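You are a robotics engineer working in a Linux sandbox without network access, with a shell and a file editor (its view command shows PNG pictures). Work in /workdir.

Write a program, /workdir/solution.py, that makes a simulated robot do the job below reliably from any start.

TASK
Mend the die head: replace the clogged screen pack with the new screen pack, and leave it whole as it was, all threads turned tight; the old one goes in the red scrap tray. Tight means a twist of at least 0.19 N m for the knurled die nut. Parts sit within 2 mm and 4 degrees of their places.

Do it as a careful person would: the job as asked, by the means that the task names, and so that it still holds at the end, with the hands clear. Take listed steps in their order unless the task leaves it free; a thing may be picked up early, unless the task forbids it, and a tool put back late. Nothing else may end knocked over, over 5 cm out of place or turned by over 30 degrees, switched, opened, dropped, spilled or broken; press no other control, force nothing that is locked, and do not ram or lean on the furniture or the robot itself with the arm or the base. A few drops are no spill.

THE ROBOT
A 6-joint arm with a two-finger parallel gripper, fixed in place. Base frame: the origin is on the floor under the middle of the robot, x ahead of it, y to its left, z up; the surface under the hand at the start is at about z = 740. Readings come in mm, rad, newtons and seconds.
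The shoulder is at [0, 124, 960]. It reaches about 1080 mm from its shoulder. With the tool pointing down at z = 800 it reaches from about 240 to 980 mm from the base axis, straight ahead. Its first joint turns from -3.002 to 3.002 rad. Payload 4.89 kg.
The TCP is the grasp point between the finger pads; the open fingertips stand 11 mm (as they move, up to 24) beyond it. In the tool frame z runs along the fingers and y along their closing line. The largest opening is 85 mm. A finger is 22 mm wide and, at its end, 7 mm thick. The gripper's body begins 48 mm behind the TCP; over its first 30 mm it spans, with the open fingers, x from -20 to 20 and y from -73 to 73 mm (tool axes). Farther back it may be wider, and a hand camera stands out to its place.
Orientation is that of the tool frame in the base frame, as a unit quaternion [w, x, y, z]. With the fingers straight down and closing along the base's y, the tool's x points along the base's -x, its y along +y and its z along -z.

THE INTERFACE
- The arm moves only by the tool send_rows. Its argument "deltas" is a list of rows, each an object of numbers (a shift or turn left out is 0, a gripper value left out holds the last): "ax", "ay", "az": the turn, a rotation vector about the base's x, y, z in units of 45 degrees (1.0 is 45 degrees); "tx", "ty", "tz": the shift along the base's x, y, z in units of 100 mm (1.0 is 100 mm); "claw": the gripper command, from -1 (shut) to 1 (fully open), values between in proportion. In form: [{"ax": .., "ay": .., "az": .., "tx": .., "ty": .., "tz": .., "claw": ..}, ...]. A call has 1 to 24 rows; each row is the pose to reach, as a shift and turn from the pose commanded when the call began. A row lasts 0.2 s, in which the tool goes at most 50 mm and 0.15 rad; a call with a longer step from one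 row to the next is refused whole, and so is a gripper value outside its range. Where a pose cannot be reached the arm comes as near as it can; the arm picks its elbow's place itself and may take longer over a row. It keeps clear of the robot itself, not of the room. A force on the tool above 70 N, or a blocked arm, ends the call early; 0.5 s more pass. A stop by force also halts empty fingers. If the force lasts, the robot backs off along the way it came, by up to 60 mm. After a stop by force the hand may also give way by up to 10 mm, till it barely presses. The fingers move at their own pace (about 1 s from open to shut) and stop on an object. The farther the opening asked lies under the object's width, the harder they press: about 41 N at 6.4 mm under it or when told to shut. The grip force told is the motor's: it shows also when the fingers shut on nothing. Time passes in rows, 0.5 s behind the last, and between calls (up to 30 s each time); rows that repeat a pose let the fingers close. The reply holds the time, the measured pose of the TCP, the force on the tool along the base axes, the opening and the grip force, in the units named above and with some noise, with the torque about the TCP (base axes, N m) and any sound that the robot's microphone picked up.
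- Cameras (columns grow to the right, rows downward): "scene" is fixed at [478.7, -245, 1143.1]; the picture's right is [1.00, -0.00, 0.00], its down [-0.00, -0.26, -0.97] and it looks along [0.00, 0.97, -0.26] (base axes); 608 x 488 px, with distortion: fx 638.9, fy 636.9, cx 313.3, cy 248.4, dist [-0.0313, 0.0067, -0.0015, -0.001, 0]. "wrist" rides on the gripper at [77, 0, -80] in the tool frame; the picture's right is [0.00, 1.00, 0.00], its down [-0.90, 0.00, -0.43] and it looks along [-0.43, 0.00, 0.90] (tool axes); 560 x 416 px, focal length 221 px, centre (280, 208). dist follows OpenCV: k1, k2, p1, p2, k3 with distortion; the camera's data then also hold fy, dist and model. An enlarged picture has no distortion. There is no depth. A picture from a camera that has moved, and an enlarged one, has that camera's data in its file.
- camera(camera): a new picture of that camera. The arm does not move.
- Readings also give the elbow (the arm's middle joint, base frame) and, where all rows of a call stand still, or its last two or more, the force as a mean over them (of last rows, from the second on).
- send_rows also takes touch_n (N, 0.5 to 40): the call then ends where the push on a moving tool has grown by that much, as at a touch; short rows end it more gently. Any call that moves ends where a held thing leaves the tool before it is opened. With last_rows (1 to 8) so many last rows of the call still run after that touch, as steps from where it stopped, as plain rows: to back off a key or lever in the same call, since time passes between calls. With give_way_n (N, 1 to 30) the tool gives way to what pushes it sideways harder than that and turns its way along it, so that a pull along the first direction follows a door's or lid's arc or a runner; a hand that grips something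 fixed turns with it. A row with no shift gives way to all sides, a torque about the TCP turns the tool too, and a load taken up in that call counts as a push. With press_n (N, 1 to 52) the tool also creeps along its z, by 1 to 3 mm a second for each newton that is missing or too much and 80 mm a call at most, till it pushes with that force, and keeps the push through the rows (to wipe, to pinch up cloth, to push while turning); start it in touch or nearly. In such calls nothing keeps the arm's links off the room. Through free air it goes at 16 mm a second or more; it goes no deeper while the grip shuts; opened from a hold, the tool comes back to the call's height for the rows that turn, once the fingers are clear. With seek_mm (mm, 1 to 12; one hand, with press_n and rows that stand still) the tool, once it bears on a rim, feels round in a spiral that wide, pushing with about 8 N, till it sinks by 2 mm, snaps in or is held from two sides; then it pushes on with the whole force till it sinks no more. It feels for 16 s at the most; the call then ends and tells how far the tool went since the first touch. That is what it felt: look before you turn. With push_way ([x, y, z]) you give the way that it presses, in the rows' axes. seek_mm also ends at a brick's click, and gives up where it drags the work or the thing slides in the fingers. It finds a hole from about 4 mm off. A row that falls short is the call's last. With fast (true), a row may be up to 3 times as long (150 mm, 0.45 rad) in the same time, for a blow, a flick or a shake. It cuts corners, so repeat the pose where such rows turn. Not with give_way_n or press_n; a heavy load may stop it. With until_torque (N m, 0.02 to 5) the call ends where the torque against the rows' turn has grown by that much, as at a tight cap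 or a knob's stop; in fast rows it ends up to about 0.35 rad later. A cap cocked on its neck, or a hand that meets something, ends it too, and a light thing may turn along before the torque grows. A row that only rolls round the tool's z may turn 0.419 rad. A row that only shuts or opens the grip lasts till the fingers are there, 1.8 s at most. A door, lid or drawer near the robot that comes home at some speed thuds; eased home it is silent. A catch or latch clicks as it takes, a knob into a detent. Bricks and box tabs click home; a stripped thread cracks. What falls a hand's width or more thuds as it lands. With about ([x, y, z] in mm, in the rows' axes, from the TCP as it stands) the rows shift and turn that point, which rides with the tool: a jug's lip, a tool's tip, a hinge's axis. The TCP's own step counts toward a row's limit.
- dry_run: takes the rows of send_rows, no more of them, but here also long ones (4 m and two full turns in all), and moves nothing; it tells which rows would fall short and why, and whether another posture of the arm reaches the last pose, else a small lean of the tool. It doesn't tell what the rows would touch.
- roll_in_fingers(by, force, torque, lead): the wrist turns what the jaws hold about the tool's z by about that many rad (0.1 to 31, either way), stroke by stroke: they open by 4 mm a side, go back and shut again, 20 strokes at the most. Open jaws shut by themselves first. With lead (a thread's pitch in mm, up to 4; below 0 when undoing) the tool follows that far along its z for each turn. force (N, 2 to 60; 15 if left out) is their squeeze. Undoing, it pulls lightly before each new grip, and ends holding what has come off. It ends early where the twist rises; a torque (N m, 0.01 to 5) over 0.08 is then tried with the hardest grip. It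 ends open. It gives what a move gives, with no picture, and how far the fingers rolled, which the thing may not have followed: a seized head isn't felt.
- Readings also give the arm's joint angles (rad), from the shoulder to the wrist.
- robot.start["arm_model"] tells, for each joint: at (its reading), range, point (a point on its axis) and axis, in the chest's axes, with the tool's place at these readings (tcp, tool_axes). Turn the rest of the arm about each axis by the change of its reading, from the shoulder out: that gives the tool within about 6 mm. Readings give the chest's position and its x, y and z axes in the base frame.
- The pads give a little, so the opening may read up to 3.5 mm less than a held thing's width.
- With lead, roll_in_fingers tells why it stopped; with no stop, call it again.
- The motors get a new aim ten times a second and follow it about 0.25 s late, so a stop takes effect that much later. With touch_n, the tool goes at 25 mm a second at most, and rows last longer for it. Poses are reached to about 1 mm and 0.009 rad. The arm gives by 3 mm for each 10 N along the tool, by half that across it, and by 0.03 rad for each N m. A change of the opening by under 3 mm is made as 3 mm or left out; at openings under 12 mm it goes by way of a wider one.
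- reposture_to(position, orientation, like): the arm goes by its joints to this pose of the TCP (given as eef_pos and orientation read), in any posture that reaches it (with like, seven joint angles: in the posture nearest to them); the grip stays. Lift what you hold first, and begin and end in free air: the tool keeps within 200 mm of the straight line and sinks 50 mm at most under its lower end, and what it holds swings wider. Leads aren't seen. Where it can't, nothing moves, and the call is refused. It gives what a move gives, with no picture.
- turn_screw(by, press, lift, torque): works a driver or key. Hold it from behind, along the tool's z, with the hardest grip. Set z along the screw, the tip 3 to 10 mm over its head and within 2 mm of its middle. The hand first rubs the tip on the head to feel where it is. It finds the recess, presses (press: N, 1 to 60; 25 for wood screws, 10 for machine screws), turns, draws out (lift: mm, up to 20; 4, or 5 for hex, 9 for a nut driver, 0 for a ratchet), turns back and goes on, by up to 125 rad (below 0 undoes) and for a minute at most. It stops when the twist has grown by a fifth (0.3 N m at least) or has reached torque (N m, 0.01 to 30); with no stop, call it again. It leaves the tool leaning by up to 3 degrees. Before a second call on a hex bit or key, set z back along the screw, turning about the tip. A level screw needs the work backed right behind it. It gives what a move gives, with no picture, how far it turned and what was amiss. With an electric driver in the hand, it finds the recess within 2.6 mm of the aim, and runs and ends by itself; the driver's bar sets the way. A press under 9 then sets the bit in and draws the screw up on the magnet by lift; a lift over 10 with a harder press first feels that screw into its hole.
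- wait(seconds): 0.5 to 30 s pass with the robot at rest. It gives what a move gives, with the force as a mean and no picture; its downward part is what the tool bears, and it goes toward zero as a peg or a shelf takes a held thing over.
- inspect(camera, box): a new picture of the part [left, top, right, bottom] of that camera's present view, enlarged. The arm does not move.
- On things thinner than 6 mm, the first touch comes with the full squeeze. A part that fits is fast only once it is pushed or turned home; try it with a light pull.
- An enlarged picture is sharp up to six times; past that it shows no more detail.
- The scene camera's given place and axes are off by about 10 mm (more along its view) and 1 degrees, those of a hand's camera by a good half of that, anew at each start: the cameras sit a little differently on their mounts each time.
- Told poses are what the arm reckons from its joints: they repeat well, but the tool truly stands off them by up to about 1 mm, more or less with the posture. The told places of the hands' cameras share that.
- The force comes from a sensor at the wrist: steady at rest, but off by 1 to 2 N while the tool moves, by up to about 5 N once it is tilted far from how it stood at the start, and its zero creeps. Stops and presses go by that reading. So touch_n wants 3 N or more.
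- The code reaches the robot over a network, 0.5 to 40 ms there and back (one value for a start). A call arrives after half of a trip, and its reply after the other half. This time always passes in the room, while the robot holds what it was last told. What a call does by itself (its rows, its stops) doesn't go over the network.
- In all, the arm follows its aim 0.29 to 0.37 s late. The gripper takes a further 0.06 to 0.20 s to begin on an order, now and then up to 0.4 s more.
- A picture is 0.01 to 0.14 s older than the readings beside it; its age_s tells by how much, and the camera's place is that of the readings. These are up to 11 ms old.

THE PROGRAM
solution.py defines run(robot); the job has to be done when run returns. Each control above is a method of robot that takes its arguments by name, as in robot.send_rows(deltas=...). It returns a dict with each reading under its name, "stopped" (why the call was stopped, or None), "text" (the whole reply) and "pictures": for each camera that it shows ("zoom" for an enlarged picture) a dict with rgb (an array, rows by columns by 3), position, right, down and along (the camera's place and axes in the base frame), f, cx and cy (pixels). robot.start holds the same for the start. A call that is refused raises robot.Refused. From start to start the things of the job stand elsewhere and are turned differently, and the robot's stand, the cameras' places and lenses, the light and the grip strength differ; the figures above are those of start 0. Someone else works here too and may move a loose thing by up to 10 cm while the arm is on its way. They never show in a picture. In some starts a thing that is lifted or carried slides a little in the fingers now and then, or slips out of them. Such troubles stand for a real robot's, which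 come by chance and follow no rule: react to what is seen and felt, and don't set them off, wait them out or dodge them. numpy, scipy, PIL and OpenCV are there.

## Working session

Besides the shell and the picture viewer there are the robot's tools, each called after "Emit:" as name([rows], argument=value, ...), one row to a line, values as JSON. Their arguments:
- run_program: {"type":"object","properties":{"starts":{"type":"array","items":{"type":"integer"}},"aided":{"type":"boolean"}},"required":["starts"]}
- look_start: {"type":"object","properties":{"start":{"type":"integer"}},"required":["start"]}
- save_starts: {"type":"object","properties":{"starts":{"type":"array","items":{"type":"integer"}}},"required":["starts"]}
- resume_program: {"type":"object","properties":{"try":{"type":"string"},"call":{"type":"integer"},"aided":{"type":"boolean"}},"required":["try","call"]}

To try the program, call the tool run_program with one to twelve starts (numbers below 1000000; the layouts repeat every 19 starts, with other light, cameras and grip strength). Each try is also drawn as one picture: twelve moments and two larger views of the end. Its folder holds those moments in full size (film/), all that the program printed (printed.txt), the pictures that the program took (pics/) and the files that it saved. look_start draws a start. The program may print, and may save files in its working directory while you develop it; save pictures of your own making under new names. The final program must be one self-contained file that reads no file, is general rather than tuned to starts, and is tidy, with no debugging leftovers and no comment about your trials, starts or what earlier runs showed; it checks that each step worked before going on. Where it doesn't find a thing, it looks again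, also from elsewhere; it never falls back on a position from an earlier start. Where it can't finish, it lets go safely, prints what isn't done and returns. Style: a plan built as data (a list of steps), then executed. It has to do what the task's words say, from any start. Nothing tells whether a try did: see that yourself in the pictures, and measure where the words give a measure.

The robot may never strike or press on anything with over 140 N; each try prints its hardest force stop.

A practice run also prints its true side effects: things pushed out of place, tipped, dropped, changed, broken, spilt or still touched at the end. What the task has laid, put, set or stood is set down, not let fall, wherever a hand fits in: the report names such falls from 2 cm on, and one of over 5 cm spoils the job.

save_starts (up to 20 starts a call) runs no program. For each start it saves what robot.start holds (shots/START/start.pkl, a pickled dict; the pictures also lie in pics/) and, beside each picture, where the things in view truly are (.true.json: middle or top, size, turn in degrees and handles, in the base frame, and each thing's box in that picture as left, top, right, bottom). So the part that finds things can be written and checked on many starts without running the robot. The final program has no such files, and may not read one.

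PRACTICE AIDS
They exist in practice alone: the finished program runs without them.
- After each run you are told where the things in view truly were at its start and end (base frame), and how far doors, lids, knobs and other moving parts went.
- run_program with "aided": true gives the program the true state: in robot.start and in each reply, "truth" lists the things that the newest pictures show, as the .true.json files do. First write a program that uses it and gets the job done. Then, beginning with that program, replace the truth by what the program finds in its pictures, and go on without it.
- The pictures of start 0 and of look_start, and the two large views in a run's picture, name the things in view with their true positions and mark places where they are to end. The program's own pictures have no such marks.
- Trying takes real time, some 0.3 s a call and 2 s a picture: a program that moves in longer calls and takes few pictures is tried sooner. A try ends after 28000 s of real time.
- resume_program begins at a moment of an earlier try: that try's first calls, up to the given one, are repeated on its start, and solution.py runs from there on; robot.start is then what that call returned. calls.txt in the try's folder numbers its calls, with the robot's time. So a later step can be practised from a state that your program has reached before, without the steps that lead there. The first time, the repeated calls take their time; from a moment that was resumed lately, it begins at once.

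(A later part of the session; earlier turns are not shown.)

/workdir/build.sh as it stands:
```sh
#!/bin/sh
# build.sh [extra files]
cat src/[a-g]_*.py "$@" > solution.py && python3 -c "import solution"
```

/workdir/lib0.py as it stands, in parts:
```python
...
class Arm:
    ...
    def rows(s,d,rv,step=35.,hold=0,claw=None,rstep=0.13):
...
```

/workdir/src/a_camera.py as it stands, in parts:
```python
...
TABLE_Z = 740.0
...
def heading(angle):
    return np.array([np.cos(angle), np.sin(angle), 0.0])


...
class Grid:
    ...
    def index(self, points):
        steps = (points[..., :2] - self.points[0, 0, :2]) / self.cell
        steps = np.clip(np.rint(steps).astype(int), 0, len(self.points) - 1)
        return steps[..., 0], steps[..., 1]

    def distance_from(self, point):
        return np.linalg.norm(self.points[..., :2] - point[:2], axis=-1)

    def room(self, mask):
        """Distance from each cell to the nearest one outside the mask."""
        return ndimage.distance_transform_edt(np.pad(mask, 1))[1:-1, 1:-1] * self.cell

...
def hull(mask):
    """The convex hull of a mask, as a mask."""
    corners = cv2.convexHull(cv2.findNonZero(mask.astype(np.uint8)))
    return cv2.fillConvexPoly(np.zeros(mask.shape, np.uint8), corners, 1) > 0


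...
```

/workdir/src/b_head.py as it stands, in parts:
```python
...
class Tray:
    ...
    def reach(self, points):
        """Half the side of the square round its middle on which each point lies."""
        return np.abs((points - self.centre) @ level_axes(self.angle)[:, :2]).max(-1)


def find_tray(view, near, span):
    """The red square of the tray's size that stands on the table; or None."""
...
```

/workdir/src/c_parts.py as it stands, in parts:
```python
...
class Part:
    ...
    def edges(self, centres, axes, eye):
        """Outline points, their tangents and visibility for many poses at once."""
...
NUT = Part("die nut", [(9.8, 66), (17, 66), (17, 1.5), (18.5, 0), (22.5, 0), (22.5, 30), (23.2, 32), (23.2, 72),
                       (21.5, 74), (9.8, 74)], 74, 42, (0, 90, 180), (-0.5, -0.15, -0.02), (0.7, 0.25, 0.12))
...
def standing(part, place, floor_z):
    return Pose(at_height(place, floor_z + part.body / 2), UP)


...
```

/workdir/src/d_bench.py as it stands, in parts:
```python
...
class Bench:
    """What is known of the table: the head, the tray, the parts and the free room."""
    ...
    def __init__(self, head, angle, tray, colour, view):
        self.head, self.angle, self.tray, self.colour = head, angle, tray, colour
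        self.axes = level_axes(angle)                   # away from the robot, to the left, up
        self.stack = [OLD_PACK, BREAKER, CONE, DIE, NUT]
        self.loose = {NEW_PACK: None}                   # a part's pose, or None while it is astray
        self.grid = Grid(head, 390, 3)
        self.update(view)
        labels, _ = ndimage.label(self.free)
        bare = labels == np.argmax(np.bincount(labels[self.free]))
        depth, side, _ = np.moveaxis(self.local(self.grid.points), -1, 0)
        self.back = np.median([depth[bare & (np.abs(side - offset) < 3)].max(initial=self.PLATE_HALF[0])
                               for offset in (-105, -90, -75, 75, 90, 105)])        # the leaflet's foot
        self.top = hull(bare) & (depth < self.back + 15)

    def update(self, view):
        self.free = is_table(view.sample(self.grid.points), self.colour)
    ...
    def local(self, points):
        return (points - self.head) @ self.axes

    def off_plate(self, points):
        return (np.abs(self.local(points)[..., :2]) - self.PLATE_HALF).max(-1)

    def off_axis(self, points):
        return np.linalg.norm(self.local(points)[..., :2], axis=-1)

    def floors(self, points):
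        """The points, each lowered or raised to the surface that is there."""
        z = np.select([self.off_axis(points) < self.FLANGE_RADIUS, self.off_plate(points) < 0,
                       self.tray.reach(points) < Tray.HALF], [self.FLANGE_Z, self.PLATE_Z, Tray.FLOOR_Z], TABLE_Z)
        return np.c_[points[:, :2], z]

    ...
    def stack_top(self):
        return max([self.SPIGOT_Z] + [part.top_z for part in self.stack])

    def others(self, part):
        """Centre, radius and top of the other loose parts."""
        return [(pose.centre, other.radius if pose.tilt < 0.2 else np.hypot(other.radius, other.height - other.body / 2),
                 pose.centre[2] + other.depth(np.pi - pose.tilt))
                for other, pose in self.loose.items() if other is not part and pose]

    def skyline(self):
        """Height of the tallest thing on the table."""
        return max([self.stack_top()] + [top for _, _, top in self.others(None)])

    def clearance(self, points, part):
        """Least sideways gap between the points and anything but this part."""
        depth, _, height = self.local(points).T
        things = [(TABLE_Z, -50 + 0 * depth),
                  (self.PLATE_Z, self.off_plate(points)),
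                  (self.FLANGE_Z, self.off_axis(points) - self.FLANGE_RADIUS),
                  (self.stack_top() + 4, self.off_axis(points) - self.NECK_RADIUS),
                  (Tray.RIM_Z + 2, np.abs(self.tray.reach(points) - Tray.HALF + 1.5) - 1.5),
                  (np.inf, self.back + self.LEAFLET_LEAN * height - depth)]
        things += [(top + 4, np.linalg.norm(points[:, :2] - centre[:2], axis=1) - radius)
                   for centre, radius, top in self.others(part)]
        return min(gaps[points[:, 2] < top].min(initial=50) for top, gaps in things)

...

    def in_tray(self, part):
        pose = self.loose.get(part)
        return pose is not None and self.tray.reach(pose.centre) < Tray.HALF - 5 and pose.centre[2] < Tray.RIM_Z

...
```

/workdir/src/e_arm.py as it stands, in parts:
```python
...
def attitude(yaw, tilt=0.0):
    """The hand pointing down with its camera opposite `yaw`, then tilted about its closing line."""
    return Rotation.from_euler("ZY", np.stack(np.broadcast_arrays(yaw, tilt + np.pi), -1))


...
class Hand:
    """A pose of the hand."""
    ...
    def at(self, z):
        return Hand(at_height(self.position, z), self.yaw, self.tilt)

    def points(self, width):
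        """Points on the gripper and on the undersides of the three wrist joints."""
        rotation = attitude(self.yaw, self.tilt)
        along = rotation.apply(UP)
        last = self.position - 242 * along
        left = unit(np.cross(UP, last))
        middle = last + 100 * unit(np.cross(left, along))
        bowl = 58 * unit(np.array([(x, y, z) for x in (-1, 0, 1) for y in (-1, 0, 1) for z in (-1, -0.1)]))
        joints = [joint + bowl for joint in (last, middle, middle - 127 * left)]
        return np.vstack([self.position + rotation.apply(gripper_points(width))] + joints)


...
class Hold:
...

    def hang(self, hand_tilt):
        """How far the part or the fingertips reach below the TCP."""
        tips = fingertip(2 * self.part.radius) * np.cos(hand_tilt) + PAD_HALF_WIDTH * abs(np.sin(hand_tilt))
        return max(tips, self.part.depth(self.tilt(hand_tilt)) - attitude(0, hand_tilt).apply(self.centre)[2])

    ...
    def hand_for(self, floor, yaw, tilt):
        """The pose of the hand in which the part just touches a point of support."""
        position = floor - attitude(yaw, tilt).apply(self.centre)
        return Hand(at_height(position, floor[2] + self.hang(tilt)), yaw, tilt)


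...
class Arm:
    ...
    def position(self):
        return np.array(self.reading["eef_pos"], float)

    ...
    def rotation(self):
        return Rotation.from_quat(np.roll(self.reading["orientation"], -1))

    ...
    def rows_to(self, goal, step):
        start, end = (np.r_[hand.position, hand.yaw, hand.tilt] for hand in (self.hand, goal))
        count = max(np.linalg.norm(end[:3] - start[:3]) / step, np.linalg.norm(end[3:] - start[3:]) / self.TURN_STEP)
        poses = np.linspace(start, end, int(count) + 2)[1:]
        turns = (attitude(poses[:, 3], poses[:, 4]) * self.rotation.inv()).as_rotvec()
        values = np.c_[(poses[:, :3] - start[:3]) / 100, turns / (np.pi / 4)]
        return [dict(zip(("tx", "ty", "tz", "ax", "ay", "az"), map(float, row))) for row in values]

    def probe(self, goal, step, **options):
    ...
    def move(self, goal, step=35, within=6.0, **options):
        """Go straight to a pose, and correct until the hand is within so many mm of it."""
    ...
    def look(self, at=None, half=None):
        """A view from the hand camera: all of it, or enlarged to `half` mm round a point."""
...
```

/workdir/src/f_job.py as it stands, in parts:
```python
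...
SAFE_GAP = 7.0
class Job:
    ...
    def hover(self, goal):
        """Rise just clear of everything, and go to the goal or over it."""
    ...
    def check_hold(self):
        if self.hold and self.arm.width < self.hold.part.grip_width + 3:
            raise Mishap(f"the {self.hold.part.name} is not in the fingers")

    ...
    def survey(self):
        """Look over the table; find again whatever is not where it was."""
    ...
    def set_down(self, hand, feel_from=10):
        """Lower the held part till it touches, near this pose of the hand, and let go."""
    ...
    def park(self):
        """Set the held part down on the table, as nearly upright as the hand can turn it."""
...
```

```bash
cd /workdir; cat src/f_job.py
```

```text
# -------------------------------------------------------------------- the job

SEARCH_Z, SURVEY_Z = TABLE_Z + 310, TABLE_Z + 210
CALIBRATION_VIEWS = [(0, 230, 25), (75, 220, 25), (-75, 220, 25), (0, 170, 0),      # turn, height, step ahead
                     (40, 190, 10), (-40, 190, 10), (90, 240, 0), (-90, 240, 0)]
SURVEY_STATION = (-65, 0)                                                           # ahead and left of the head
SEARCH_STATIONS = [((-65, -150), (-65, 150)), ((0, -100), (0, 100)), ((-140, -60), (-140, 60)),
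                   ((-40, -260), (-40, 260))]
CLOSE_STATIONS = ((10, 0), (-35, -75), (-35, 75))
PITCH, NUT_TURNS = 2.0, 4
NUT_TIGHT_TOP = NUT.top_z - PITCH * NUT_TURNS
NUT_FEELER = 28             # opening at which the fingertips pass the die and meet the nut
FIRM_TWIST, ENOUGH_TWIST = 0.42, 0.3
HEIGHT_SLACK = 1.2
SAFE_GAP = 7.0


class Job:
    """The skills that the plan is made of, and how far the work has come."""

    def __init__(self, robot):
        self.arm = Arm(robot)
        self.bench = None
        self.hold = None
        self.level = None           # by how much the arm reads heights too high
        self.searches = 0
        self.seated = set()
        self.unscrewed = self.tight = self.checked = False

    # ---- getting about

    def station(self, near, offset, z):
        return Hand(at_height(near + self.bench.axes[:, :2] @ offset, z), self.bench.angle)

    def on_axis(self, z, turn=0.0):
        return Hand(at_height(self.bench.head, z), self.bench.angle + turn)

    def hover(self, goal):
        """Rise just clear of everything, and go to the goal or over it."""
        here = self.arm.hand
        hang = max(map(self.hold.hang, np.linspace(here.tilt, goal.tilt, 5))) if self.hold else 28
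        clear_z = self.bench.skyline() + 10 + hang
        if here.position[2] < clear_z - 2:
            self.arm.move(here.at(clear_z), step=20)
        self.arm.move(goal.at(max(clear_z, goal.position[2])), step=25 if self.hold else 40)
        self.check_hold()

    def descend(self, goal):
        """Come down on a pose from above, ready to stop at a touch."""
        self.hover(goal)
        self.arm.move(goal, step=8, touch_n=7)
        self.arm.move(goal, within=0.35)

    def check_hold(self):
        if self.hold and self.arm.width < self.hold.part.grip_width + 3:
            raise Mishap(f"the {self.hold.part.name} is not in the fingers")

    # ---- looking and feeling

    def view_from(self, station, at=None, half=None):
        self.hover(station)
        return self.arm.look(at, half)

    def sweep_for_head(self):
        """Look down on the table, first where the scene camera shows the tray, till the head is in view."""
        arm = self.arm
        tray = find_tray(View(arm.robot.camera(camera="scene")["pictures"]["scene"]), arm.position, 800)
        towards = tray.centre if tray else arm.position
        arm.front = np.arctan2(towards[1], towards[0])
        arm.move(arm.hand.at(max(arm.position[2], SEARCH_Z)))
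        for bearing in arm.front + np.array([0, -0.2, 0.2, -0.5, 0.5, 0.9, -0.9]):
            arm.move(Hand(at_height(730 * heading(bearing), SEARCH_Z), bearing))
            view = arm.look()
            tray = find_tray(view, arm.position, 450)
            head = tray and find_head(view, tray.centre, colour_round(view, tray))
            if head:
                return *head, tray, colour_round(view, tray)
        raise Mishap("the die head and the tray are not in view")

    def locate_head(self):
        """Find the head, and fit its place and the hand camera's mount to views from all round it."""
        arm = self.arm
        head, angle, tray, colour = self.sweep_for_head()
        arm.front = angle
        pictures = []
        for turn, height, ahead in CALIBRATION_VIEWS:
            yaw = angle + np.radians(turn)
            arm.move(Hand(at_height(head + ahead * heading(yaw), TABLE_Z + height), yaw))
            pictures.append(arm.look(at_height(head, TABLE_Z + 50), 68).picture)
            if len(pictures) >= 4:
                mount, axis, true_angle, sound = calibrate(pictures, head, angle)
                if sound:
                    arm.mount = mount
                    arm.move(Hand(at_height(axis + SURVEY_STATION[0] * heading(angle), SURVEY_Z), angle))
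                    self.bench = Bench(axis, true_angle, tray, colour, arm.look())
                    return
        raise Mishap("the views of the die head do not agree")

    def survey(self):
        """Look over the table; find again whatever is not where it was."""
        bench = self.bench
        views = [self.view_from(self.station(bench.head, SURVEY_STATION, SURVEY_Z))]
        bench.update(views[0])
        astray = [part for part in bench.loose if not bench.confirm(part, views[0])]
        if astray:
            bench.loose.update(dict.fromkeys(astray))
            offsets = SEARCH_STATIONS[self.searches % len(SEARCH_STATIONS)]
            views += [self.view_from(self.station(bench.head, offset, SURVEY_Z)) for offset in offsets]
            for part in astray:
                bench.loose[part] = self.seek(part, views)
            self.searches = self.searches + 1 if None in bench.loose.values() else 0

    def seek(self, part, views):
        """Look closely at the likeliest places of a part; its pose, or None."""
        ruled_out = []
        for _ in range(3):
            rough = self.bench.search(part, views, ruled_out)
            if rough.score < 0.15:
                break
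            z = max(rough.centre[2] + 85, TABLE_Z + 165)
            close = [self.view_from(self.station(rough.centre, offset, z), rough.centre, part.height + 25)
                     for offset in CLOSE_STATIONS]
            pose = self.bench.examine(part, close, rough)
            if pose:
                return pose
            ruled_out.append(rough.centre)
        return None

    def feel(self, below, opening=0):
        """Height of the first thing under `below` that the fingertips meet on the head."""
        tip = fingertip(opening)
        self.hover(self.on_axis(below + tip))
        self.arm.grip(opening)
        self.descend(self.on_axis(below + tip))
        if self.arm.probe(self.on_axis(Bench.SPIGOT_Z + tip - 4), 1.2, touch_n=4):
            raise Mishap("the fingers met nothing on the head")
        height = self.arm.position[2] - tip - (self.level or 0)
        self.arm.move(self.arm.hand.at(self.arm.position[2] + 8))
        return height

    # ---- taking and setting down

    def best_grasp(self, part):
        """The grasp in reach that keeps clear of other things and can best stand the part up."""
        bench, pose = self.bench, self.bench.loose[part]
        if pose is None:
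            raise Mishap(f"the {part.name} is not to be seen")
        if np.sin(pose.tilt) < 0.2:
            turns = np.radians(np.arange(-135, 136, 15))
        else:
            turns = (np.arctan2(pose.axis[1], pose.axis[0]) - bench.angle) % np.pi - np.array([0, np.pi])
        options = []
        for turn, tilt, above_floor in product(turns, np.linspace(-MAX_TILT, MAX_TILT, 7), (2, 7)):
            hand, hold = grasp(part, pose, bench.angle + turn, tilt, above_floor)
            crowding = max(0, SAFE_GAP - bench.clearance(hand.points(part.open_width), part))
            to_do = 0 if part is OLD_PACK else hold.righting()[1]
            options.append((to_do + crowding + 0.4 * abs(tilt) + 0.1 * abs(turn) + 0.5 * above_floor, hand, hold))
        for _, hand, hold in sorted(options, key=lambda option: option[0])[:40]:
            if self.arm.reaches(hand):
                return hand, hold
        raise Mishap(f"the {part.name} is out of reach")

    def take(self, part):
        """Grip a part, on the head or loose, and lift it a little."""
        arm, bench = self.arm, self.bench
        self.survey()
        if part in bench.stack:
            hand, hold = grasp(part, standing(part, bench.head, part.seat_z), bench.angle)
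        else:
            hand, hold = self.best_grasp(part)
        arm.grip(part.open_width)
        self.descend(hand)
        if part in bench.loose:
            pose = bench.loose[part]
            seen = fit_pose(part, [arm.look(pose.centre, part.height + 12)], bench.colour, pose, (4, 4, 0))
            if seen.score < 0.8:
                bench.loose[part] = None
                raise Mishap(f"the {part.name} is no longer where it was seen")
            hand.position += seen.centre - pose.centre
            arm.move(hand, within=0.35)
        arm.grip(part.grip_width)
        self.unlist(part)
        if arm.width > 2 * part.radius + 2.5:
            raise Mishap(f"the {part.name} is askew between the fingers")
        del bench.loose[part]
        self.hold = hold
        self.check_hold()
        arm.move(hand.at(hand.position[2] + 8), step=2)

    def unlist(self, part):
        """Count a part as astray; what is then on top of the stack wants checking again."""
        if part in self.bench.stack:
            self.bench.stack.remove(part)
            self.seated &= set(self.bench.stack[:-1])
        self.bench.loose[part] = None

    def set_down(self, hand, feel_from=10):
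        """Lower the held part till it touches, near this pose of the hand, and let go."""
        arm, part, z = self.arm, self.hold.part, hand.position[2]
        self.descend(hand.at(z + feel_from))
        arm.probe(hand.at(z - 7), 1.2, touch_n=8 if part is NUT else 4)
        self.check_hold()
        if arm.position[2] > z + 10:
            raise Mishap(f"the {part.name} met something on its way down")
        arm.grip(part.open_width - 3)
        self.hold = None

    def parking(self, tilts):
        """A free spot and a yaw at which the hand has room in all these tilts."""
        bench, hold = self.bench, self.hold
        turns = np.radians([0, 30, -30, 60, -60, 90, -90] if len(tilts) == 1 else [90, -90, 60, -60, 30, -30, 0])
        for wanted, spot in product((SAFE_GAP + 5, 2), bench.spots(75 if hold.part is NUT else 50)[:300]):
            for turn in turns:
                hands = [hold.hand_for(spot, bench.angle + turn, tilt) for tilt in tilts]
                hands = hands[:1] + [hand.at(TABLE_Z + 27) for hand in hands[1:]]
                if all(bench.clearance(hand.points(hold.part.open_width), None) > wanted for hand in hands) \
                        and all(map(self.arm.reaches, hands)):
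                    return spot, hands[0]
        raise Mishap("there is no free room on the table")

    def park(self):
        """Set the held part down on the table, as nearly upright as the hand can turn it."""
        hold = self.hold
        tilt, to_do = hold.righting()
        spot, hand = self.parking([tilt] if to_do < 1.4 else [tilt, -MAX_TILT, MAX_TILT])
        self.set_down(hand)
        squarely = abs(tilt) < 0.01 and to_do < 0.01
        self.bench.loose[hold.part] = standing(hold.part, spot, TABLE_Z) if squarely else None
        self.hover(hand)

    # ---- the nut

    def turn_nut(self, way, strokes, **options):
        """Turn the nut in half turns (way 1 undoes); tell whether all of them ran."""
        arm, start = self.arm, self.on_axis(NUT.top_z - 18, -way * np.pi / 2)
        arm.grip(NUT.open_width)
        self.descend(start)
        for _ in range(strokes):
            arm.grip(NUT.grip_width)
            if arm.width < NUT.grip_width + 3:
                raise Mishap("the nut is not between the fingers")
            ran = arm.roll(way * np.pi, way * PITCH / 2, 0.14 if options else 0.3, **options)
            arm.grip(NUT.open_width - 3)
            if not ran:
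                return False
            arm.roll(-way * np.pi, -way * PITCH / 2, 0.4)
            if np.linalg.norm(arm.position - start.position) > 0.8:
                arm.move(start, within=0.35)
        return True

    def snug_nut(self):
        """Turn the nut on in small steps till the twist is firm; the greatest twist felt."""
        arm = self.arm
        arm.grip(NUT.open_width)
        self.descend(self.on_axis(NUT.top_z - 18, 0.5))
        zero, most = arm.twist(), 0.0
        arm.grip(NUT.grip_width)
        for _ in range(40):
            arm.roll(-0.04 if most < 0.25 else -0.015, 0, 0.1)
            most = max(most, arm.twist() - zero)
            if most >= FIRM_TWIST:
                break
        arm.grip(NUT.open_width)
        return most

    def nut_top(self):
        return self.feel(NUT.top_z + 12, NUT_FEELER)

    # ---- the steps

    def unscrew(self):
        if self.level is None:
            self.level = self.feel(DIE.top_z + 6) - DIE.top_z
        self.turn_nut(1, 2 * NUT_TURNS + 1)
        if self.nut_top() < NUT.top_z - HEIGHT_SLACK:
            raise Mishap("the nut has not come up its thread")
        self.unscrewed = True

    def take_off(self, part):
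        self.take(part)
        self.park()

    def stand_up(self):
        """Move one fallen part nearer to standing on the table."""
        self.survey()
        for part in self.bench.fallen()[:1]:
            self.take_off(part)
            self.survey()

    def scrap(self):
        bench = self.bench
        self.take(OLD_PACK)
        self.hover(Hand(bench.tray.centre, bench.angle))
        bench.tray = find_tray(self.arm.look(), bench.head, 390) or bench.tray
        yaw = bench.angle + (bench.tray.angle - bench.angle + np.pi / 4) % (np.pi / 2) - np.pi / 4
        self.set_down(self.hold.hand_for(bench.tray.centre, yaw, self.arm.hand.tilt))
        bench.loose[OLD_PACK] = standing(OLD_PACK, bench.tray.centre, Tray.FLOOR_Z)
        self.survey()

    def centre(self, part):
        """Nudge the top part onto the head's axis by closing the fingers on it from two sides."""
        self.arm.grip(part.open_width)
        for turn in (np.pi / 2, 0):
            hand, _ = grasp(part, standing(part, self.bench.head, part.seat_z), self.bench.angle + turn)
            self.descend(hand)
            self.arm.grip(part.grip_width)
            self.arm.grip(part.open_width)

    def sits(self, part):
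        top = self.nut_top() if part is NUT else self.feel(part.top_z + 9)
        return abs(top - part.top_z) < HEIGHT_SLACK

    def seat(self, part):
        bench = self.bench
        if part not in bench.stack:
            self.take(part)
            if abs(self.arm.hand.tilt) > 0.1 or self.hold.tilt(0) > 0.01:
                return self.park()
            hand = self.hold.hand_for(at_height(bench.head, part.seat_z), bench.angle, 0)
            self.set_down(hand, feel_from=66 if part is NUT else 10)
            bench.stack.append(part)
        if not self.sits(part):
            self.centre(part)
            if not self.sits(part):
                self.take_off(part)
                self.unlist(part)
                raise Mishap(f"the {part.name} does not sit down in its place")
        self.seated.add(part)

    def tighten(self):
        self.turn_nut(-1, 2 * NUT_TURNS + 4, until_torque=0.15)
        if self.nut_top() > NUT_TIGHT_TOP + HEIGHT_SLACK:
            self.turn_nut(1, 2 * NUT_TURNS + 1)
            self.take_off(NUT)
            raise Mishap("the nut did not run down its thread")
        twist = self.snug_nut()
        if twist < ENOUGH_TWIST:
            raise Mishap(f"the nut took a twist of only {twist:.2f} N m")
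        print(f"nut tightened to {twist:.2f} N m")
        self.tight = True

    def finish(self):
        self.survey()
        self.arm.grip(85)
        self.checked = True

    # ---- after a mishap

    def take_stock(self, lost):
        """Feel how much of the stack still stands, and whether the lost part fell back onto it."""
        bench = self.bench
        top = self.feel(DIE.top_z + (55 if lost is NUT else 20))
        if lost is not NUT and lost.seat_z == bench.stack_top() - 5 and top > lost.top_z - HEIGHT_SLACK:
            del bench.loose[lost]
            bench.stack.append(lost)
        for part in bench.stack[::-1]:
            if top < part.top_z - HEIGHT_SLACK:
                self.unlist(part)
        self.seated &= set(bench.stack[:-1])

    def regroup(self):
        """Get the hand empty and clear, and learn how things stand."""
        arm = self.arm
        arm.rest(2)
        if self.bench is None:
            return
        if self.hold is None:
            arm.grip(max(arm.width + 12, 40))
        elif arm.width < self.hold.part.grip_width + 3:
            lost, self.hold = self.hold.part, None
            self.unlist(lost)
            arm.grip(lost.open_width)
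            arm.move(arm.hand.at(SURVEY_Z))
            self.take_stock(lost)
        else:
            self.survey()
            self.park()
        self.hover(arm.hand)

    def withdraw(self):
        """Set down what is held, wherever that is, and take the hand away."""
        arm = self.arm
        if self.hold:
            arm.probe(arm.hand.at(TABLE_Z + 20), 3, touch_n=6)
        arm.grip(min(arm.width + 14, 85))
        arm.probe(arm.hand.at(max(arm.position[2], SURVEY_Z)), 20)
```

```bash
cd /workdir; cat dev.py exp3.py lp.py dat.py t5.py; ls runs
```

```text
# ==== development hooks ====
import pickle as _pk, time as _time, traceback as _tb
np.set_printoptions(precision=2, suppress=True, linewidth=200)
_log = None; _job = None; _truth = {}; _data = []
def L(*a): print('%6.1f' % _job.arm.reading['t'], *a, file=_log, flush=True)
def _fmt(x):
    if isinstance(x, Part): return x.name
    if isinstance(x, Pose): return 'Pose(%s tilt %.0f az %.0f s %.2f)' % (x.centre.round(1), np.degrees(x.tilt), np.degrees(np.arctan2(x.axis[1], x.axis[0])), x.score)
    if isinstance(x, Hand): return 'Hand(%s %.0f %.0f)' % (x.position.round(1), np.degrees(x.yaw), np.degrees(x.tilt))
    if isinstance(x, Hold): return 'Hold(%s %s)' % (x.centre.round(1), x.axis.round(2))
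    if isinstance(x, (tuple, list)): return '(' + ' '.join(map(_fmt, x)) + ')'
    if isinstance(x, View): return 'V'
    if isinstance(x, float): return '%.2f' % x
    return str(x)
def _wrap(cls, name, save=False):
    f = getattr(cls, name)
    def g(self, *a, **k):
        if save: b = {**self.__dict__, 'loose': {p.name: q and (q.centre, q.axis) for p, q in self.loose.items()}, 'stack': [p.name for p in self.stack], 'tray': (self.tray.centre, self.tray.angle), 'grid': None}
        r = f(self, *a, **k)
        L(name, _fmt(a), '->', _fmt(r))
        if save:
            _data.append(dict(kind=name, t=_job.arm.reading['t'], part=a[0].name, pics=[v.picture for v in a[1]], mount=_job.arm.mount, bench=b, arg=(a[2].centre, a[2].axis) if name == 'examine' else a[2], out=r and (r.centre, r.axis, r.score), truth=dict(_truth)))
            _pk.dump(_data, open('data.pkl', 'wb'))
        return r
    setattr(cls, name, g)
for n in ('feel', 'best_grasp', 'parking', 'snug_nut', 'turn_nut', 'centre', 'sweep_for_head'): _wrap(Job, n)
for n in ('search', 'examine'): _wrap(Bench, n, True)
_fit = fit_pose
def fit_pose(part, views, colour, guess, shift, *a, **k):
    r = _fit(part, views, colour, guess, shift, *a, **k)
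    if tuple(shift) == (4, 4, 0): L('lastlook', part.name, 'shift', (r.centre - guess.centre) @ _job.bench.axes, 's %.2f' % r.score)
    elif len(views) == 1 and r.score < 1.6: L('confirm', part.name, 's %.2f' % r.score)
    return r
_sd = Job.set_down
def _set_down(self, hand, **k):
    g = self.arm.grip
    def grip(w):
        L('set_down', self.hold.part.name, _fmt(hand), 'off', self.arm.position - hand.position, 'F', self.arm.reading['contact_force']); g(w)
    self.arm.grip = grip
    try: _sd(self, hand, **k)
    finally: del self.arm.grip
Job.set_down = _set_down
_roll = Arm.roll
def _r(self, angle, *a, **k):
    w = self.width; r = _roll(self, angle, *a, **k)
    if w < 50: L('  roll %.3f' % angle, r, 'F', self.reading['contact_force'], 'M', self.reading['moment'][2], 'w', w, self.reading['gripper_force'], 'yaw %.0f' % np.degrees(self.hand.yaw))
    return r
Arm.roll = _r
_att = attempt
def attempt(job, text, action):
    global _job
    _job = job; L('STEP', text); t = _time.time()
    def act(job):
        try: action(job)
        except Exception as e:
            L('MISHAP', repr(e)[:200], _fmt(job.arm.hand), 'w', job.arm.width, [f.name for f in _tb.extract_tb(e.__traceback__)][1:]); raise
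    r = _att(job, text, act)
    if text.startswith('find') and r: L('bench', job.bench.head, 'angle %.1f back %.0f' % (np.degrees(job.bench.angle), job.bench.back), job.arm.mount, job.bench.colour)
    return r
class _Spy:
    def __init__(s, r): s._r = r
    def __getattr__(s, n):
        f = getattr(s._r, n)
        if n in ('start', 'Refused'): return f
        def g(**k):
            r = f(**k)
            for t in r.get('truth', []): _truth[t['name']] = t
            if r.get('heard'): L('heard', r['heard'])
            return r
        return g
_run = run
def run(robot):
    global _log
    _log = open('log.txt', 'w'); _run(_Spy(robot))
def run(robot):
    global _log,_job
    _log=open('log.txt','w'); robot=_Spy(robot); job=_job=Job(robot); arm=job.arm
    job.locate_head(); b=job.bench; L('bench',b.head,b.back)
    rng=np.random.default_rng(int(abs(robot.start['eef_pos'][0]*10+robot.start['pictures']['wrist']['rgb'].sum())))
    names={NUT:'knurled die nut'}
    arm.grip(58); job.hover(job.on_axis(838,-np.pi/2)); arm.move(job.on_axis(838,-np.pi/2),within=.4)
    for i in range(9):
        arm.grip(38); _roll(arm,np.pi,1,.41); arm.grip(57); _roll(arm,-np.pi,-1,.41)
    for part in (NUT,DIE,CONE,BREAKER,OLD_PACK):
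        th=rng.choice([90,180,270]); r=rng.uniform(10,75); v=rng.choice([4,12,25])
        d=heading(b.angle+np.radians(th))
        hand,hold=grasp(part,standing(part,b.head,part.seat_z),b.angle+np.radians(th-180))
        arm.grip(part.open_width); job.hover(hand); arm.move(hand,within=.5); arm.grip(part.grip_width)
        if arm.width<part.grip_width+3: L('missing',part.name); b.stack.remove(part); continue
        b.stack.remove(part)
        arm.probe(hand.at(b.stack_top()+4+hold.hang(0)),10)
        n=int((r+2.5*v)/v)+1; k0=max(0,int(round(r/v))-1)
        rows=[dict(tx=float(d[0]*v*(k+1)/100),ty=float(d[1]*v*(k+1)/100),claw=float((part.grip_width if k<k0 else part.open_width)/42.5-1)) for k in range(n)]
        arm.send(rows); arm.grip(part.open_width); arm.rest(3); arm.move(arm.hand.at(950)); robot.camera(camera='scene')
        _truth.pop(names.get(part,part.name),None)
        job.view_from(job.station(b.head,SURVEY_STATION,SURVEY_Z)); robot.camera(camera='scene')
        t=_truth.get(names.get(part,part.name))
        L('DROP',part.name[:9],'th',th,'r %.0f v %d'%(r,v*5),'->',t and (b.local(np.array(t['centre'],float)).round(),t['tilt']))
        b.loose[part]=None
    job.survey()
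    for p,q in b.loose.items():
        t=_truth.get(names.get(p,p.name)); L('RES',p.name,_fmt(q),t and (t['centre'],t['tilt']))
from dat import *
import time,glob
for f in sorted(glob.glob('src/[a-d]_*.py')): exec(compile(open(f).read(),f,'exec'))
PARTS={'knurled die nut':NUT,**{p.name:p for p in(OLD_PACK,NEW_PACK,BREAKER,CONE,DIE)}}
def draw(v,part,pose,txt='',im=None,col=(255,0,255)):
    im=v.rgb.copy() if im is None else im
    P,T,vis=part.edges(pose.centre[None],pose.axis[None],v.origin)
    for q in v.project(P[0][vis[0]]): cv2.circle(im,(int(q[0]*8),int(q[1]*8)),9,col,-1,cv2.LINE_AA,3)
    cv2.putText(im,txt,(5,25),0,.8,(0,255,0),2)
    return im
NAME={'die nut':'knurled die nut'}
BYNAME={p.name:p for p in PARTS.values()}
def mkbench(r):
    b=Bench.__new__(Bench); b.__dict__.update(r['bench']); b.grid=Grid(b.head,390,3); b.tray=Tray(*b.tray)
    b.stack=[BYNAME[n] for n in b.stack]; b.loose={BYNAME[n]:q and Pose(*q) for n,q in b.loose.items()}
    return b
def recs(pat):
    for d in sorted(glob.glob(pat)):
        try: R=pickle.load(open(d+'/data.pkl','rb'))
        except FileNotFoundError: continue
        for r in R:
            r['run']=d.split('start')[1]; r['views']=[View(p,r['mount']) for p in r['pics']]; r['T']=r['truth'].get(NAME.get(r['part'],r['part'])); yield r
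import pickle,glob,numpy as np,cv2
from scipy.spatial.transform import Rotation as Rot
np.set_printoptions(precision=2,suppress=True,linewidth=200)
def load(pat='runs/013_*'): return {d.split('start')[1]:pickle.load(open(d+'/data.pkl','rb')) for d in sorted(glob.glob(pat))}
def sheet(ims,cols,w=None,out='m.png'):
    if w: ims=[cv2.resize(i,(w,int(i.shape[0]*w/i.shape[1])),interpolation=cv2.INTER_AREA) for i in ims]
    ims=[np.dstack([i]*3) if i.ndim==2 else i for i in ims]
    W=max(i.shape[1] for i in ims);H=max(i.shape[0] for i in ims)
    M=np.zeros((H*((len(ims)+cols-1)//cols),W*cols,3),np.uint8)
    for k,i in enumerate(ims): M[k//cols*H:k//cols*H+i.shape[0],k%cols*W:k%cols*W+i.shape[1]]=i
    cv2.imwrite(out,M[...,::-1])
def rot(q): return Rot.from_quat([*q[1:],q[0]])
from lp import *
D=load();M=pickle.load(open('cal.pkl','rb'))
import collections
S=collections.defaultdict(list)
for k,d in D.items():
    m,c,a=M[k]
    e=[e for e in d if e['tag']=='over2'][0];v=View(e['pic'],m)
    col=colour_round(v,find_tray(v,e['p'],400))
    for e in d:
        if e['tag']=='over3' or e['tag'].startswith('pre'):
          v=View(e['pic'],m)
          for n,p in PARTS.items():
            if e['tag'] not in('over3','pre '+n) or n not in e['truth']: continue
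            t=e['truth'][n]
            if t['tilt']>5 or t['foot_top_z'][0]>750: continue
            g=standing(p,t['centre'],t['foot_top_z'][0]);t0=time.time()
            f=fit_pose(p,[v],col,g,[4,4,0],blurs=(1.2,.7) if e['tag']=='over3' else (1.2,.7,.4,.25));t0=time.time()-t0
            E=Evidence(v,g.centre,1,col)
            cl=v.sample(p.insides(f.centre[None],f.axis[None]),E.tint).mean(1)[0]
            others=max(E.score(q,standing(q,f.centre,740).centre[None],f.axis[None])[0] for q in PARTS.values() if q is not p)
            S[n,e['tag'][:3]].append([f.score,gap(f.centre,g.centre),*cl,others,t0])
for n,s in sorted(S.items()): s=np.array(s);print(n,len(s),s.min(0),s.max(0))
002_start0
003_start0
004_start0
005_start0
006_start0
007_start0
008_start0
009_start0
010_start0
011_start1
011_start2
011_start3
011_start4
011_start5
011_start6
012_start1
012_start2
012_start3
012_start4
012_start5
012_start6
012_start7
012_start8
013_start1009
013_start1010
013_start1011
013_start1012
013_start1013
013_start1014
013_start1015
013_start1016
013_start1017
013_start1018
013_start1019
013_start1020
014_start0
015_start2001
016_start3001
016_start3002
016_start3003
016_start3004
016_start3005
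016_start3006
016_start3007
016_start3008
016_start3009
016_start3010
016_start3011
016_start3012
```

View /workdir/start0/pics/000_scene.png

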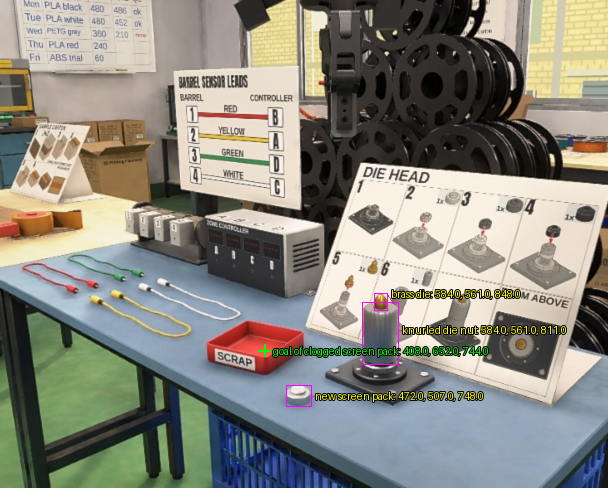

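```bash
cd /workdir; nproc; ls runs/015_start2001 runs/015_start2001/pics | head -60; cat runs/015_start2001/log.txt | cut -c1-200 | grep -v roll | head -40
```

```text
2
runs/015_start2001:
calls.txt
data.pkl
film
film.png
log.txt
pics
printed.txt
solution.py

runs/015_start2001/pics:
000_scene.json
000_scene.png
000_wrist.json
000_wrist.png
001_scene.json
001_scene.png
004_wrist.json
004_wrist.png
007_zoom.json
007_zoom.png
009_zoom.json
009_zoom.png
012_zoom.json
012_zoom.png
014_zoom.json
014_zoom.png
017_wrist.json
017_wrist.png
019_wrist.json
019_wrist.png
021_wrist.json
021_wrist.png
024_wrist.json
024_wrist.png
027_zoom.json
027_zoom.png
029_zoom.json
029_zoom.png
031_zoom.json
031_zoom.png
112_wrist.json
112_wrist.png
137_wrist.json
137_wrist.png
168_wrist.json
168_wrist.png
170_wrist.json
170_wrist.png
172_wrist.json
172_wrist.png
175_wrist.json
175_wrist.png
177_wrist.json
177_wrist.png
179_wrist.json
179_wrist.png
184_wrist.json
184_wrist.png
187_wrist.json
   0.0 STEP find the die head
   4.2 sweep_for_head () -> ([612.19 600.84 752.5 ] 0.80 Tray(centre=array([464.19, 655.34, 744.  ]), angle=np.float64(1.0768549791489108)) [131.85 156.08 165.  ])
  22.6 bench [619.28 596.59 740.  ] angle 44.9 back 166 [-3.45 -5.39 -6.2  -0.01 -0.    0.  ] [131.85 156.08 165.  ]
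  22.6 STEP have the loose parts found and standing
  27.9 search (new screen pack (V V V) ()) -> Pose([589.3 488.6 751. ] tilt 180 az 0 s 3.07)
  43.9 examine (new screen pack (V V V) Pose([589.3 488.6 751. ] tilt 180 az 0 s 3.07)) -> Pose([590.1 488.6 746. ] tilt 0 az 0 s 2.80)
  43.9 STEP unscrew the die nut
  66.7 feel (872.00) -> 864.80
 156.5 turn_nut (1 9) -> True
 170.8 feel (868.00 28) -> 855.90
 170.8 STEP take off the die nut
 185.9 parking ((0.00)) -> ([715.28 503.59 740.  ] Hand([715.3 503.6 801.3] 45 0))
 203.3 set_down die nut Hand([715.3 503.6 801.3] 45 0) off [ 0.62 -0.09  0.02] F [0.2, -0.2, -1.7]
 207.6 STEP take off the brass die
 222.5 parking ((0.00)) -> ([535.28 539.59 740.  ] Hand([535.3 539.6 766.3] 45 0))
 224.9 MISHAP Mishap('a move was stopped: stopped in row 5: the held thing left the tool; the commanded pose is now the measured one') Hand([549.  548.8 871.4] 45 -1) w 23.9 ['<lambda>', 'take_off', '
 224.9 STEP regroup
 224.9 heard thud, thud, thud
 249.0 feel (886.00) -> 835.10
 251.1 STEP have the loose parts found and standing
 257.7 search (brass die (V V V) ()) -> Pose([607.3 887.6 756.6] tilt 111 az 90 s 0.07)
 264.7 search (brass die (V V V) ()) -> Pose([604.3 863.6 756.6] tilt 111 az 90 s 0.06)
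 264.7 MISHAP Mishap('the brass die is not to be seen') Hand([549.  667.  949.9] 45 0) w 0.0 ['stand_up', 'take_off', 'take', 'g', 'best_grasp']
 264.7 STEP regroup
 270.7 STEP have the loose parts found and standing
 277.0 search (brass die (V V V) ()) -> Pose([664.3 851.6 756.6] tilt 111 az 45 s 0.06)
 286.0 search (brass die (V V V) ()) -> Pose([691.3 785.6 756.6] tilt 111 az 22 s 0.07)
 286.0 MISHAP Mishap('the brass die is not to be seen') Hand([406.7 752.5 949.3] 45 -0) w 40.0 ['stand_up', 'take_off', 'take', 'g', 'best_grasp']
 286.0 STEP regroup
 291.7 STEP have the loose parts found and standing
 298.4 search (brass die (V V V) ()) -> Pose([676.3 818.6 756.6] tilt 111 az 45 s 0.09)
 304.8 search (brass die (V V V) ()) -> Pose([649.3 815.6 756.6] tilt 111 az 45 s 0.08)
 304.8 MISHAP Mishap('the brass die is not to be seen') Hand([548.6 667.8 950.8] 45 -0) w 52.0 ['stand_up', 'take_off', 'take', 'g', 'best_grasp']
 304.8 STEP regroup
 310.6 STEP have the loose parts found and standing
 315.3 search (brass die (V V V) ()) -> Pose([274.3 695.6 745. ] tilt 0 az 0 s 0.00)
 324.4 search (brass die (V V V) ()) -> Pose([274.3 695.6 745. ] tilt 0 az 0 s 0.00)
 324.4 MISHAP Mishap('the brass die is not to be seen') Hand([409.2 752.1 950.3] 45 0) w 64.1 ['stand_up', 'take_off', 'take', 'g', 'best_grasp']
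 324.4 STEP regroup
 331.1 STEP have the loose parts found and standing
```

```bash
cd /workdir; cp -r src src_v1; python3 - <<'E'
import re
def sub(f,a,b):
    s=open(f).read(); assert s.count(a)==1,(f,a,s.count(a)); open(f,'w').write(s.replace(a,b))
d='src/d_bench.py'
sub(d,'''        self.top = hull(bare) & (depth < self.back + 15)
''','''        self.top = hull(bare) & (depth < self.back + 15)
        self.gate = np.copysign(np.pi / 2, side[self.top].mean())       # bearing of the table's long run
''')
sub(d,'''    def floors(self, points):''','''    def bearing(self, point):
        """Angle round the head from its front towards the left, kept short of the leaflet."""
        depth, side, _ = self.local(point)
        return np.clip(np.arctan2(side, -depth), -1.75, 1.75)

    def floors(self, points):''')
s=open(d).read()
i=s.index('    def clearance('); j=s.index('    def in_tray(')
s=s[:i]+'''    def things(self, points, part):
        """For everything on the table but this part: its top, and each point's sideways gap to it."""
        things = [(TABLE_Z, np.full(len(points), -50)),
                  (self.PLATE_Z, self.off_plate(points)),
                  (self.FLANGE_Z, self.off_axis(points) - self.FLANGE_RADIUS),
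                  (self.stack_top() + 4, self.off_axis(points) - self.NECK_RADIUS),
                  (Tray.RIM_Z + 2, np.abs(self.tray.reach(points) - Tray.HALF + 1.5) - 1.5)]
        return things + [(top + 4, np.linalg.norm(points[:, :2] - centre[:2], axis=1) - radius)
                         for centre, radius, top in self.others(part)]

    def clearance(self, points, part):
        """Least sideways gap between the points and anything but this part."""
        depth, _, height = self.local(points).T
        leaflet = (np.inf, self.back + self.LEAFLET_LEAN * height - depth)
        return min(gaps[points[:, 2] < top].min(initial=50) for top, gaps in self.things(points, part) + [leaflet])

    def lift(self, points):
        """By how much the points must rise to pass over everything."""
        over_things = max(top - points[gaps < 6, 2].min(initial=np.inf) for top, gaps in self.things(points, None))
        return max(over_things, self.FLANGE_Z - points[:, 2].min()) + 5

    def spots(self, room, near):
        """Places on the table with about this much room; first those close by and far from the edge."""
        points, around = self.grid.points[::3, ::3], self.grid.room(self.free & self.top)[::3, ::3]
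        from_edge = self.grid.room(self.top)[::3, ::3]
        cost = (self.off_axis(points) + self.grid.distance_from(near)[::3, ::3]) / 2
        cost += 8 * np.maximum(room - around, 0) + 2 * np.maximum(75 - from_edge, 0)
        usable = around > 30
        return points[usable][np.argsort(cost[usable])]

'''+s[j:]
open(d,'w').write(s)

e='src/e_arm.py'
sub(e,'''    def points(self, width):
        """Points on the gripper and''','''    def way_to(self, goal, count):
        """So many poses, evenly spaced from this one to the goal."""
        ends = [np.r_[hand.position, hand.yaw, hand.tilt] for hand in (self, goal)]
        return [Hand(pose[:3], *pose[3:]) for pose in np.linspace(*ends, count)]

    def points(self, width):
        """Points on the gripper and''')
sub(e,'''    def hang(self, hand_tilt):''','''    def points(self, hand):
        """Points on the part and on the hand that holds it."""
        offset, axis = attitude(hand.yaw, hand.tilt).apply([[*self.centre], [*self.axis]])
        rims, _, _ = self.part.edges((hand.position + offset)[None], axis[None], np.zeros(3))
        return np.vstack([rims[0], hand.points(2 * self.part.radius)])

    def hang(self, hand_tilt):''')
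sub(e,'''        start, end = (np.r_[hand.position, hand.yaw, hand.tilt] for hand in (self.hand, goal))
        count = max(np.linalg.norm(end[:3] - start[:3]) / step, np.linalg.norm(end[3:] - start[3:]) / self.TURN_STEP)
        poses = np.linspace(start, end, int(count) + 2)[1:]
        turns = (attitude(poses[:, 3], poses[:, 4]) * self.rotation.inv()).as_rotvec()
        values = np.c_[(poses[:, :3] - start[:3]) / 100, turns / (np.pi / 4)]
        return [dict(zip(("tx", "ty", "tz", "ax", "ay", "az"), map(float, row))) for row in values]
''','''        here, rows = self.hand, []
        count = max(np.linalg.norm(goal.position - here.position) / step,
                    np.hypot(goal.yaw - here.yaw, goal.tilt - here.tilt) / self.TURN_STEP)
        for hand in here.way_to(goal, int(count) + 2)[1:]:
            turn = (attitude(hand.yaw, hand.tilt) * self.rotation.inv()).as_rotvec()
            values = np.r_[(hand.position - here.position) / 100, turn / (np.pi / 4)]
            rows.append(dict(zip(("tx", "ty", "tz", "ax", "ay", "az"), map(float, values))))
        return rows
''')
sub(e,"apply([[*self.centre], [*self.axis]])","apply([self.centre, self.axis])")

f='src/f_job.py'
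s=open(f).read()
i=s.index('    def hover('); j=s.index('    def check_hold(')
s=s[:i]+'''    def hover(self, goal):
        """With the hand empty, rise clear of everything and go to the goal or over it."""
        here, clear_z = self.arm.hand, self.bench.skyline() + 38
        if here.position[2] < clear_z - 2:
            self.arm.move(here.at(clear_z), step=20)
        self.arm.move(goal.at(max(clear_z, goal.position[2])), step=40)

    def route(self, start, goal):
        """Poses to pass with a load: the head is left and entered by its gate, and passed in front."""
        bench = self.bench
        on_head = [bench.off_axis(hand.position) < Bench.NECK_RADIUS for hand in (start, goal)]
        if on_head[0] == on_head[1]:
            return [goal]
        first, last = np.where(on_head, bench.gate, [bench.bearing(hand.position) for hand in (start, goal)])
        yaws = bench.angle - np.linspace(first, last, int(abs(last - first) / 0.8 + 1.6))
        return [Hand(bench.head - (self.hold.part.radius + 38) * heading(yaw), yaw) for yaw in yaws] + [goal]

    def carry(self, goal):
        """Bring the held part over a pose in level legs, as low as the things under each leg allow."""
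        arm = self.arm
        least_z = arm.position[2]
        for end in self.route(arm.hand, goal):
            way = arm.hand.at(0).way_to(end.at(0), 25)
            z = max(least_z, self.bench.lift(np.vstack([self.hold.points(hand) for hand in way])))
            if abs(z - arm.position[2]) > 2:
                arm.move(arm.hand.at(z), step=CARRY_STEP)
            arm.move(end.at(z), step=CARRY_STEP)
            self.check_hold()
            least_z = 0

    def descend(self, goal):
        """Come down on a pose from above, ready to stop at a touch."""
        (self.carry if self.hold else self.hover)(goal)
        self.arm.move(goal, step=8, touch_n=7)
        self.arm.move(goal, within=0.35)

'''+s[j:]
open(f,'w').write(s)
sub(f,"SAFE_GAP = 7.0\n","SAFE_GAP = 7.0\nCARRY_STEP = 12\n")
sub(f,"+ 0.1 * abs(turn) +","+ 0.1 * abs(turn + bench.bearing(pose.centre)) +")
sub(f,'''            options.append((to_do + crowding + 0.4 * abs(tilt) + 0.1 * abs(turn + bench.bearing(pose.centre)) + 0.5 * above_floor, hand, hold))
''','''            awkward = 0.4 * abs(tilt) + 0.1 * abs(turn + bench.bearing(pose.centre)) + 0.5 * above_floor
            options.append((to_do + crowding + awkward, hand, hold))
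''')
sub(f,"standing(part, bench.head, part.seat_z), bench.angle)\n        else","standing(part, bench.head, part.seat_z), bench.angle - bench.gate)\n        else")
sub(f,'''        turns = np.radians([0, 30, -30, 60, -60, 90, -90] if len(tilts) == 1 else [90, -90, 60, -60, 30, -30, 0])
        for wanted, spot in product((SAFE_GAP + 5, 2), bench.spots(75 if hold.part is NUT else 50)[:300]):
            for turn in turns:
''','''        spots = bench.spots(75 if hold.part is NUT else 50, self.arm.position)[:300]
        for wanted, spot in product((SAFE_GAP + 5, 2), spots):
            for turn in sorted(np.radians(np.arange(-90, 91, 30)), key=lambda turn: abs(turn + bench.bearing(spot))):
''')
sub(f,'''        self.hover(Hand(bench.tray.centre, bench.angle))
        bench.tray = find_tray(self.arm.look(), bench.head, 390) or bench.tray
        yaw = bench.angle + (bench.tray.angle - bench.angle + np.pi / 4) % (np.pi / 2) - np.pi / 4
        self.set_down(self.hold.hand_for(bench.tray.centre, yaw, self.arm.hand.tilt))
''','''        hand = self.arm.hand
        yaw = hand.yaw + (bench.tray.angle - hand.yaw + np.pi / 4) % (np.pi / 2) - np.pi / 4
        self.set_down(self.hold.hand_for(bench.tray.centre, yaw, hand.tilt))
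''')
sub(f,"part.seat_z), bench.angle, 0)","part.seat_z), bench.angle - bench.gate, 0)")
sub(f,'''            self.survey()
            self.park()
        self.hover(arm.hand)''','''            self.bench.free &= self.bench.grid.distance_from(arm.position) > 40
            arm.move(arm.hand.at(arm.position[2] + 8), step=4)
            self.park()
        self.hover(arm.hand)''')
E
./build.sh dev.py && echo ok
```

```text
ok
```

Emit:
run_program(starts=[4001], aided=true)

```text
start 4001: the program ran to its end; ended at 922 s after 515 calls; force stops 0; side effects: none; picture: runs/017_start4001/film.png
truly, at the start (base frame, mm): new screen pack middle [747.0, 564.0, 748.0], turned 80.0 degrees; brass die middle [655.0, 632.0, 848.0], turned -45.0 degrees; knurled die nut middle [655.0, 632.0, 811.0], turned -45.0 degrees; die scrap top [445.0, 740.0, 744.0], turned -59.0 degrees
truly, at the end (base frame, mm): new screen pack middle [655.0, 632.0, 796.0], turned -115.0 degrees; breaker plate middle [535.0, 620.0, 749.0], turned 15.0 degrees; flow cone middle [571.0, 710.0, 750.0], turned -45.0 degrees; brass die middle [595.0, 498.0, 758.0], turned 53.0 degrees; knurled die nut middle [662.0, 485.0, 777.0], turned -71.0 degrees; clogged screen pack middle [446.0, 740.0, 752.0], turned -59.0 degrees; die scrap top [445.0, 740.0, 744.0], turned -59.0 degrees; red scrap tray middle [445.0, 740.0, 755.0], turned -59.0 degrees; die head leaflet middle [786.0, 739.0, 873.0], turned -46.0 degrees; yellow sensor lead middle [276.0, 888.0, 743.0]; white sensor lead middle [350.0, 962.0, 743.0]
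seat the breaker plate: the breaker plate is no longer where it was seen
seat the breaker plate: the breaker plate is no longer where it was seen
seat the breaker plate: the breaker plate is no longer where it was seen
seat the breaker plate: the breaker plate is no longer where it was seen
seat the breaker plate: the breaker plate is no longer where it was seen
seat the breaker plate: the breaker plate is no longer where it was seen
seat the breaker plate: the breaker plate is no longer where it was seen
seat the breaker plate: the breaker plate is no longer where it was seen
seat the breaker plate: the breaker plate is no longer where it was seen
seat the breaker plate: the breaker plate is no longer where it was seen
NOT DONE: have the loose parts found and standing; seat the breaker plate; seat the flow cone; seat the brass die; seat the die nut; tighten the die nut; look the work over with the hand clear
```

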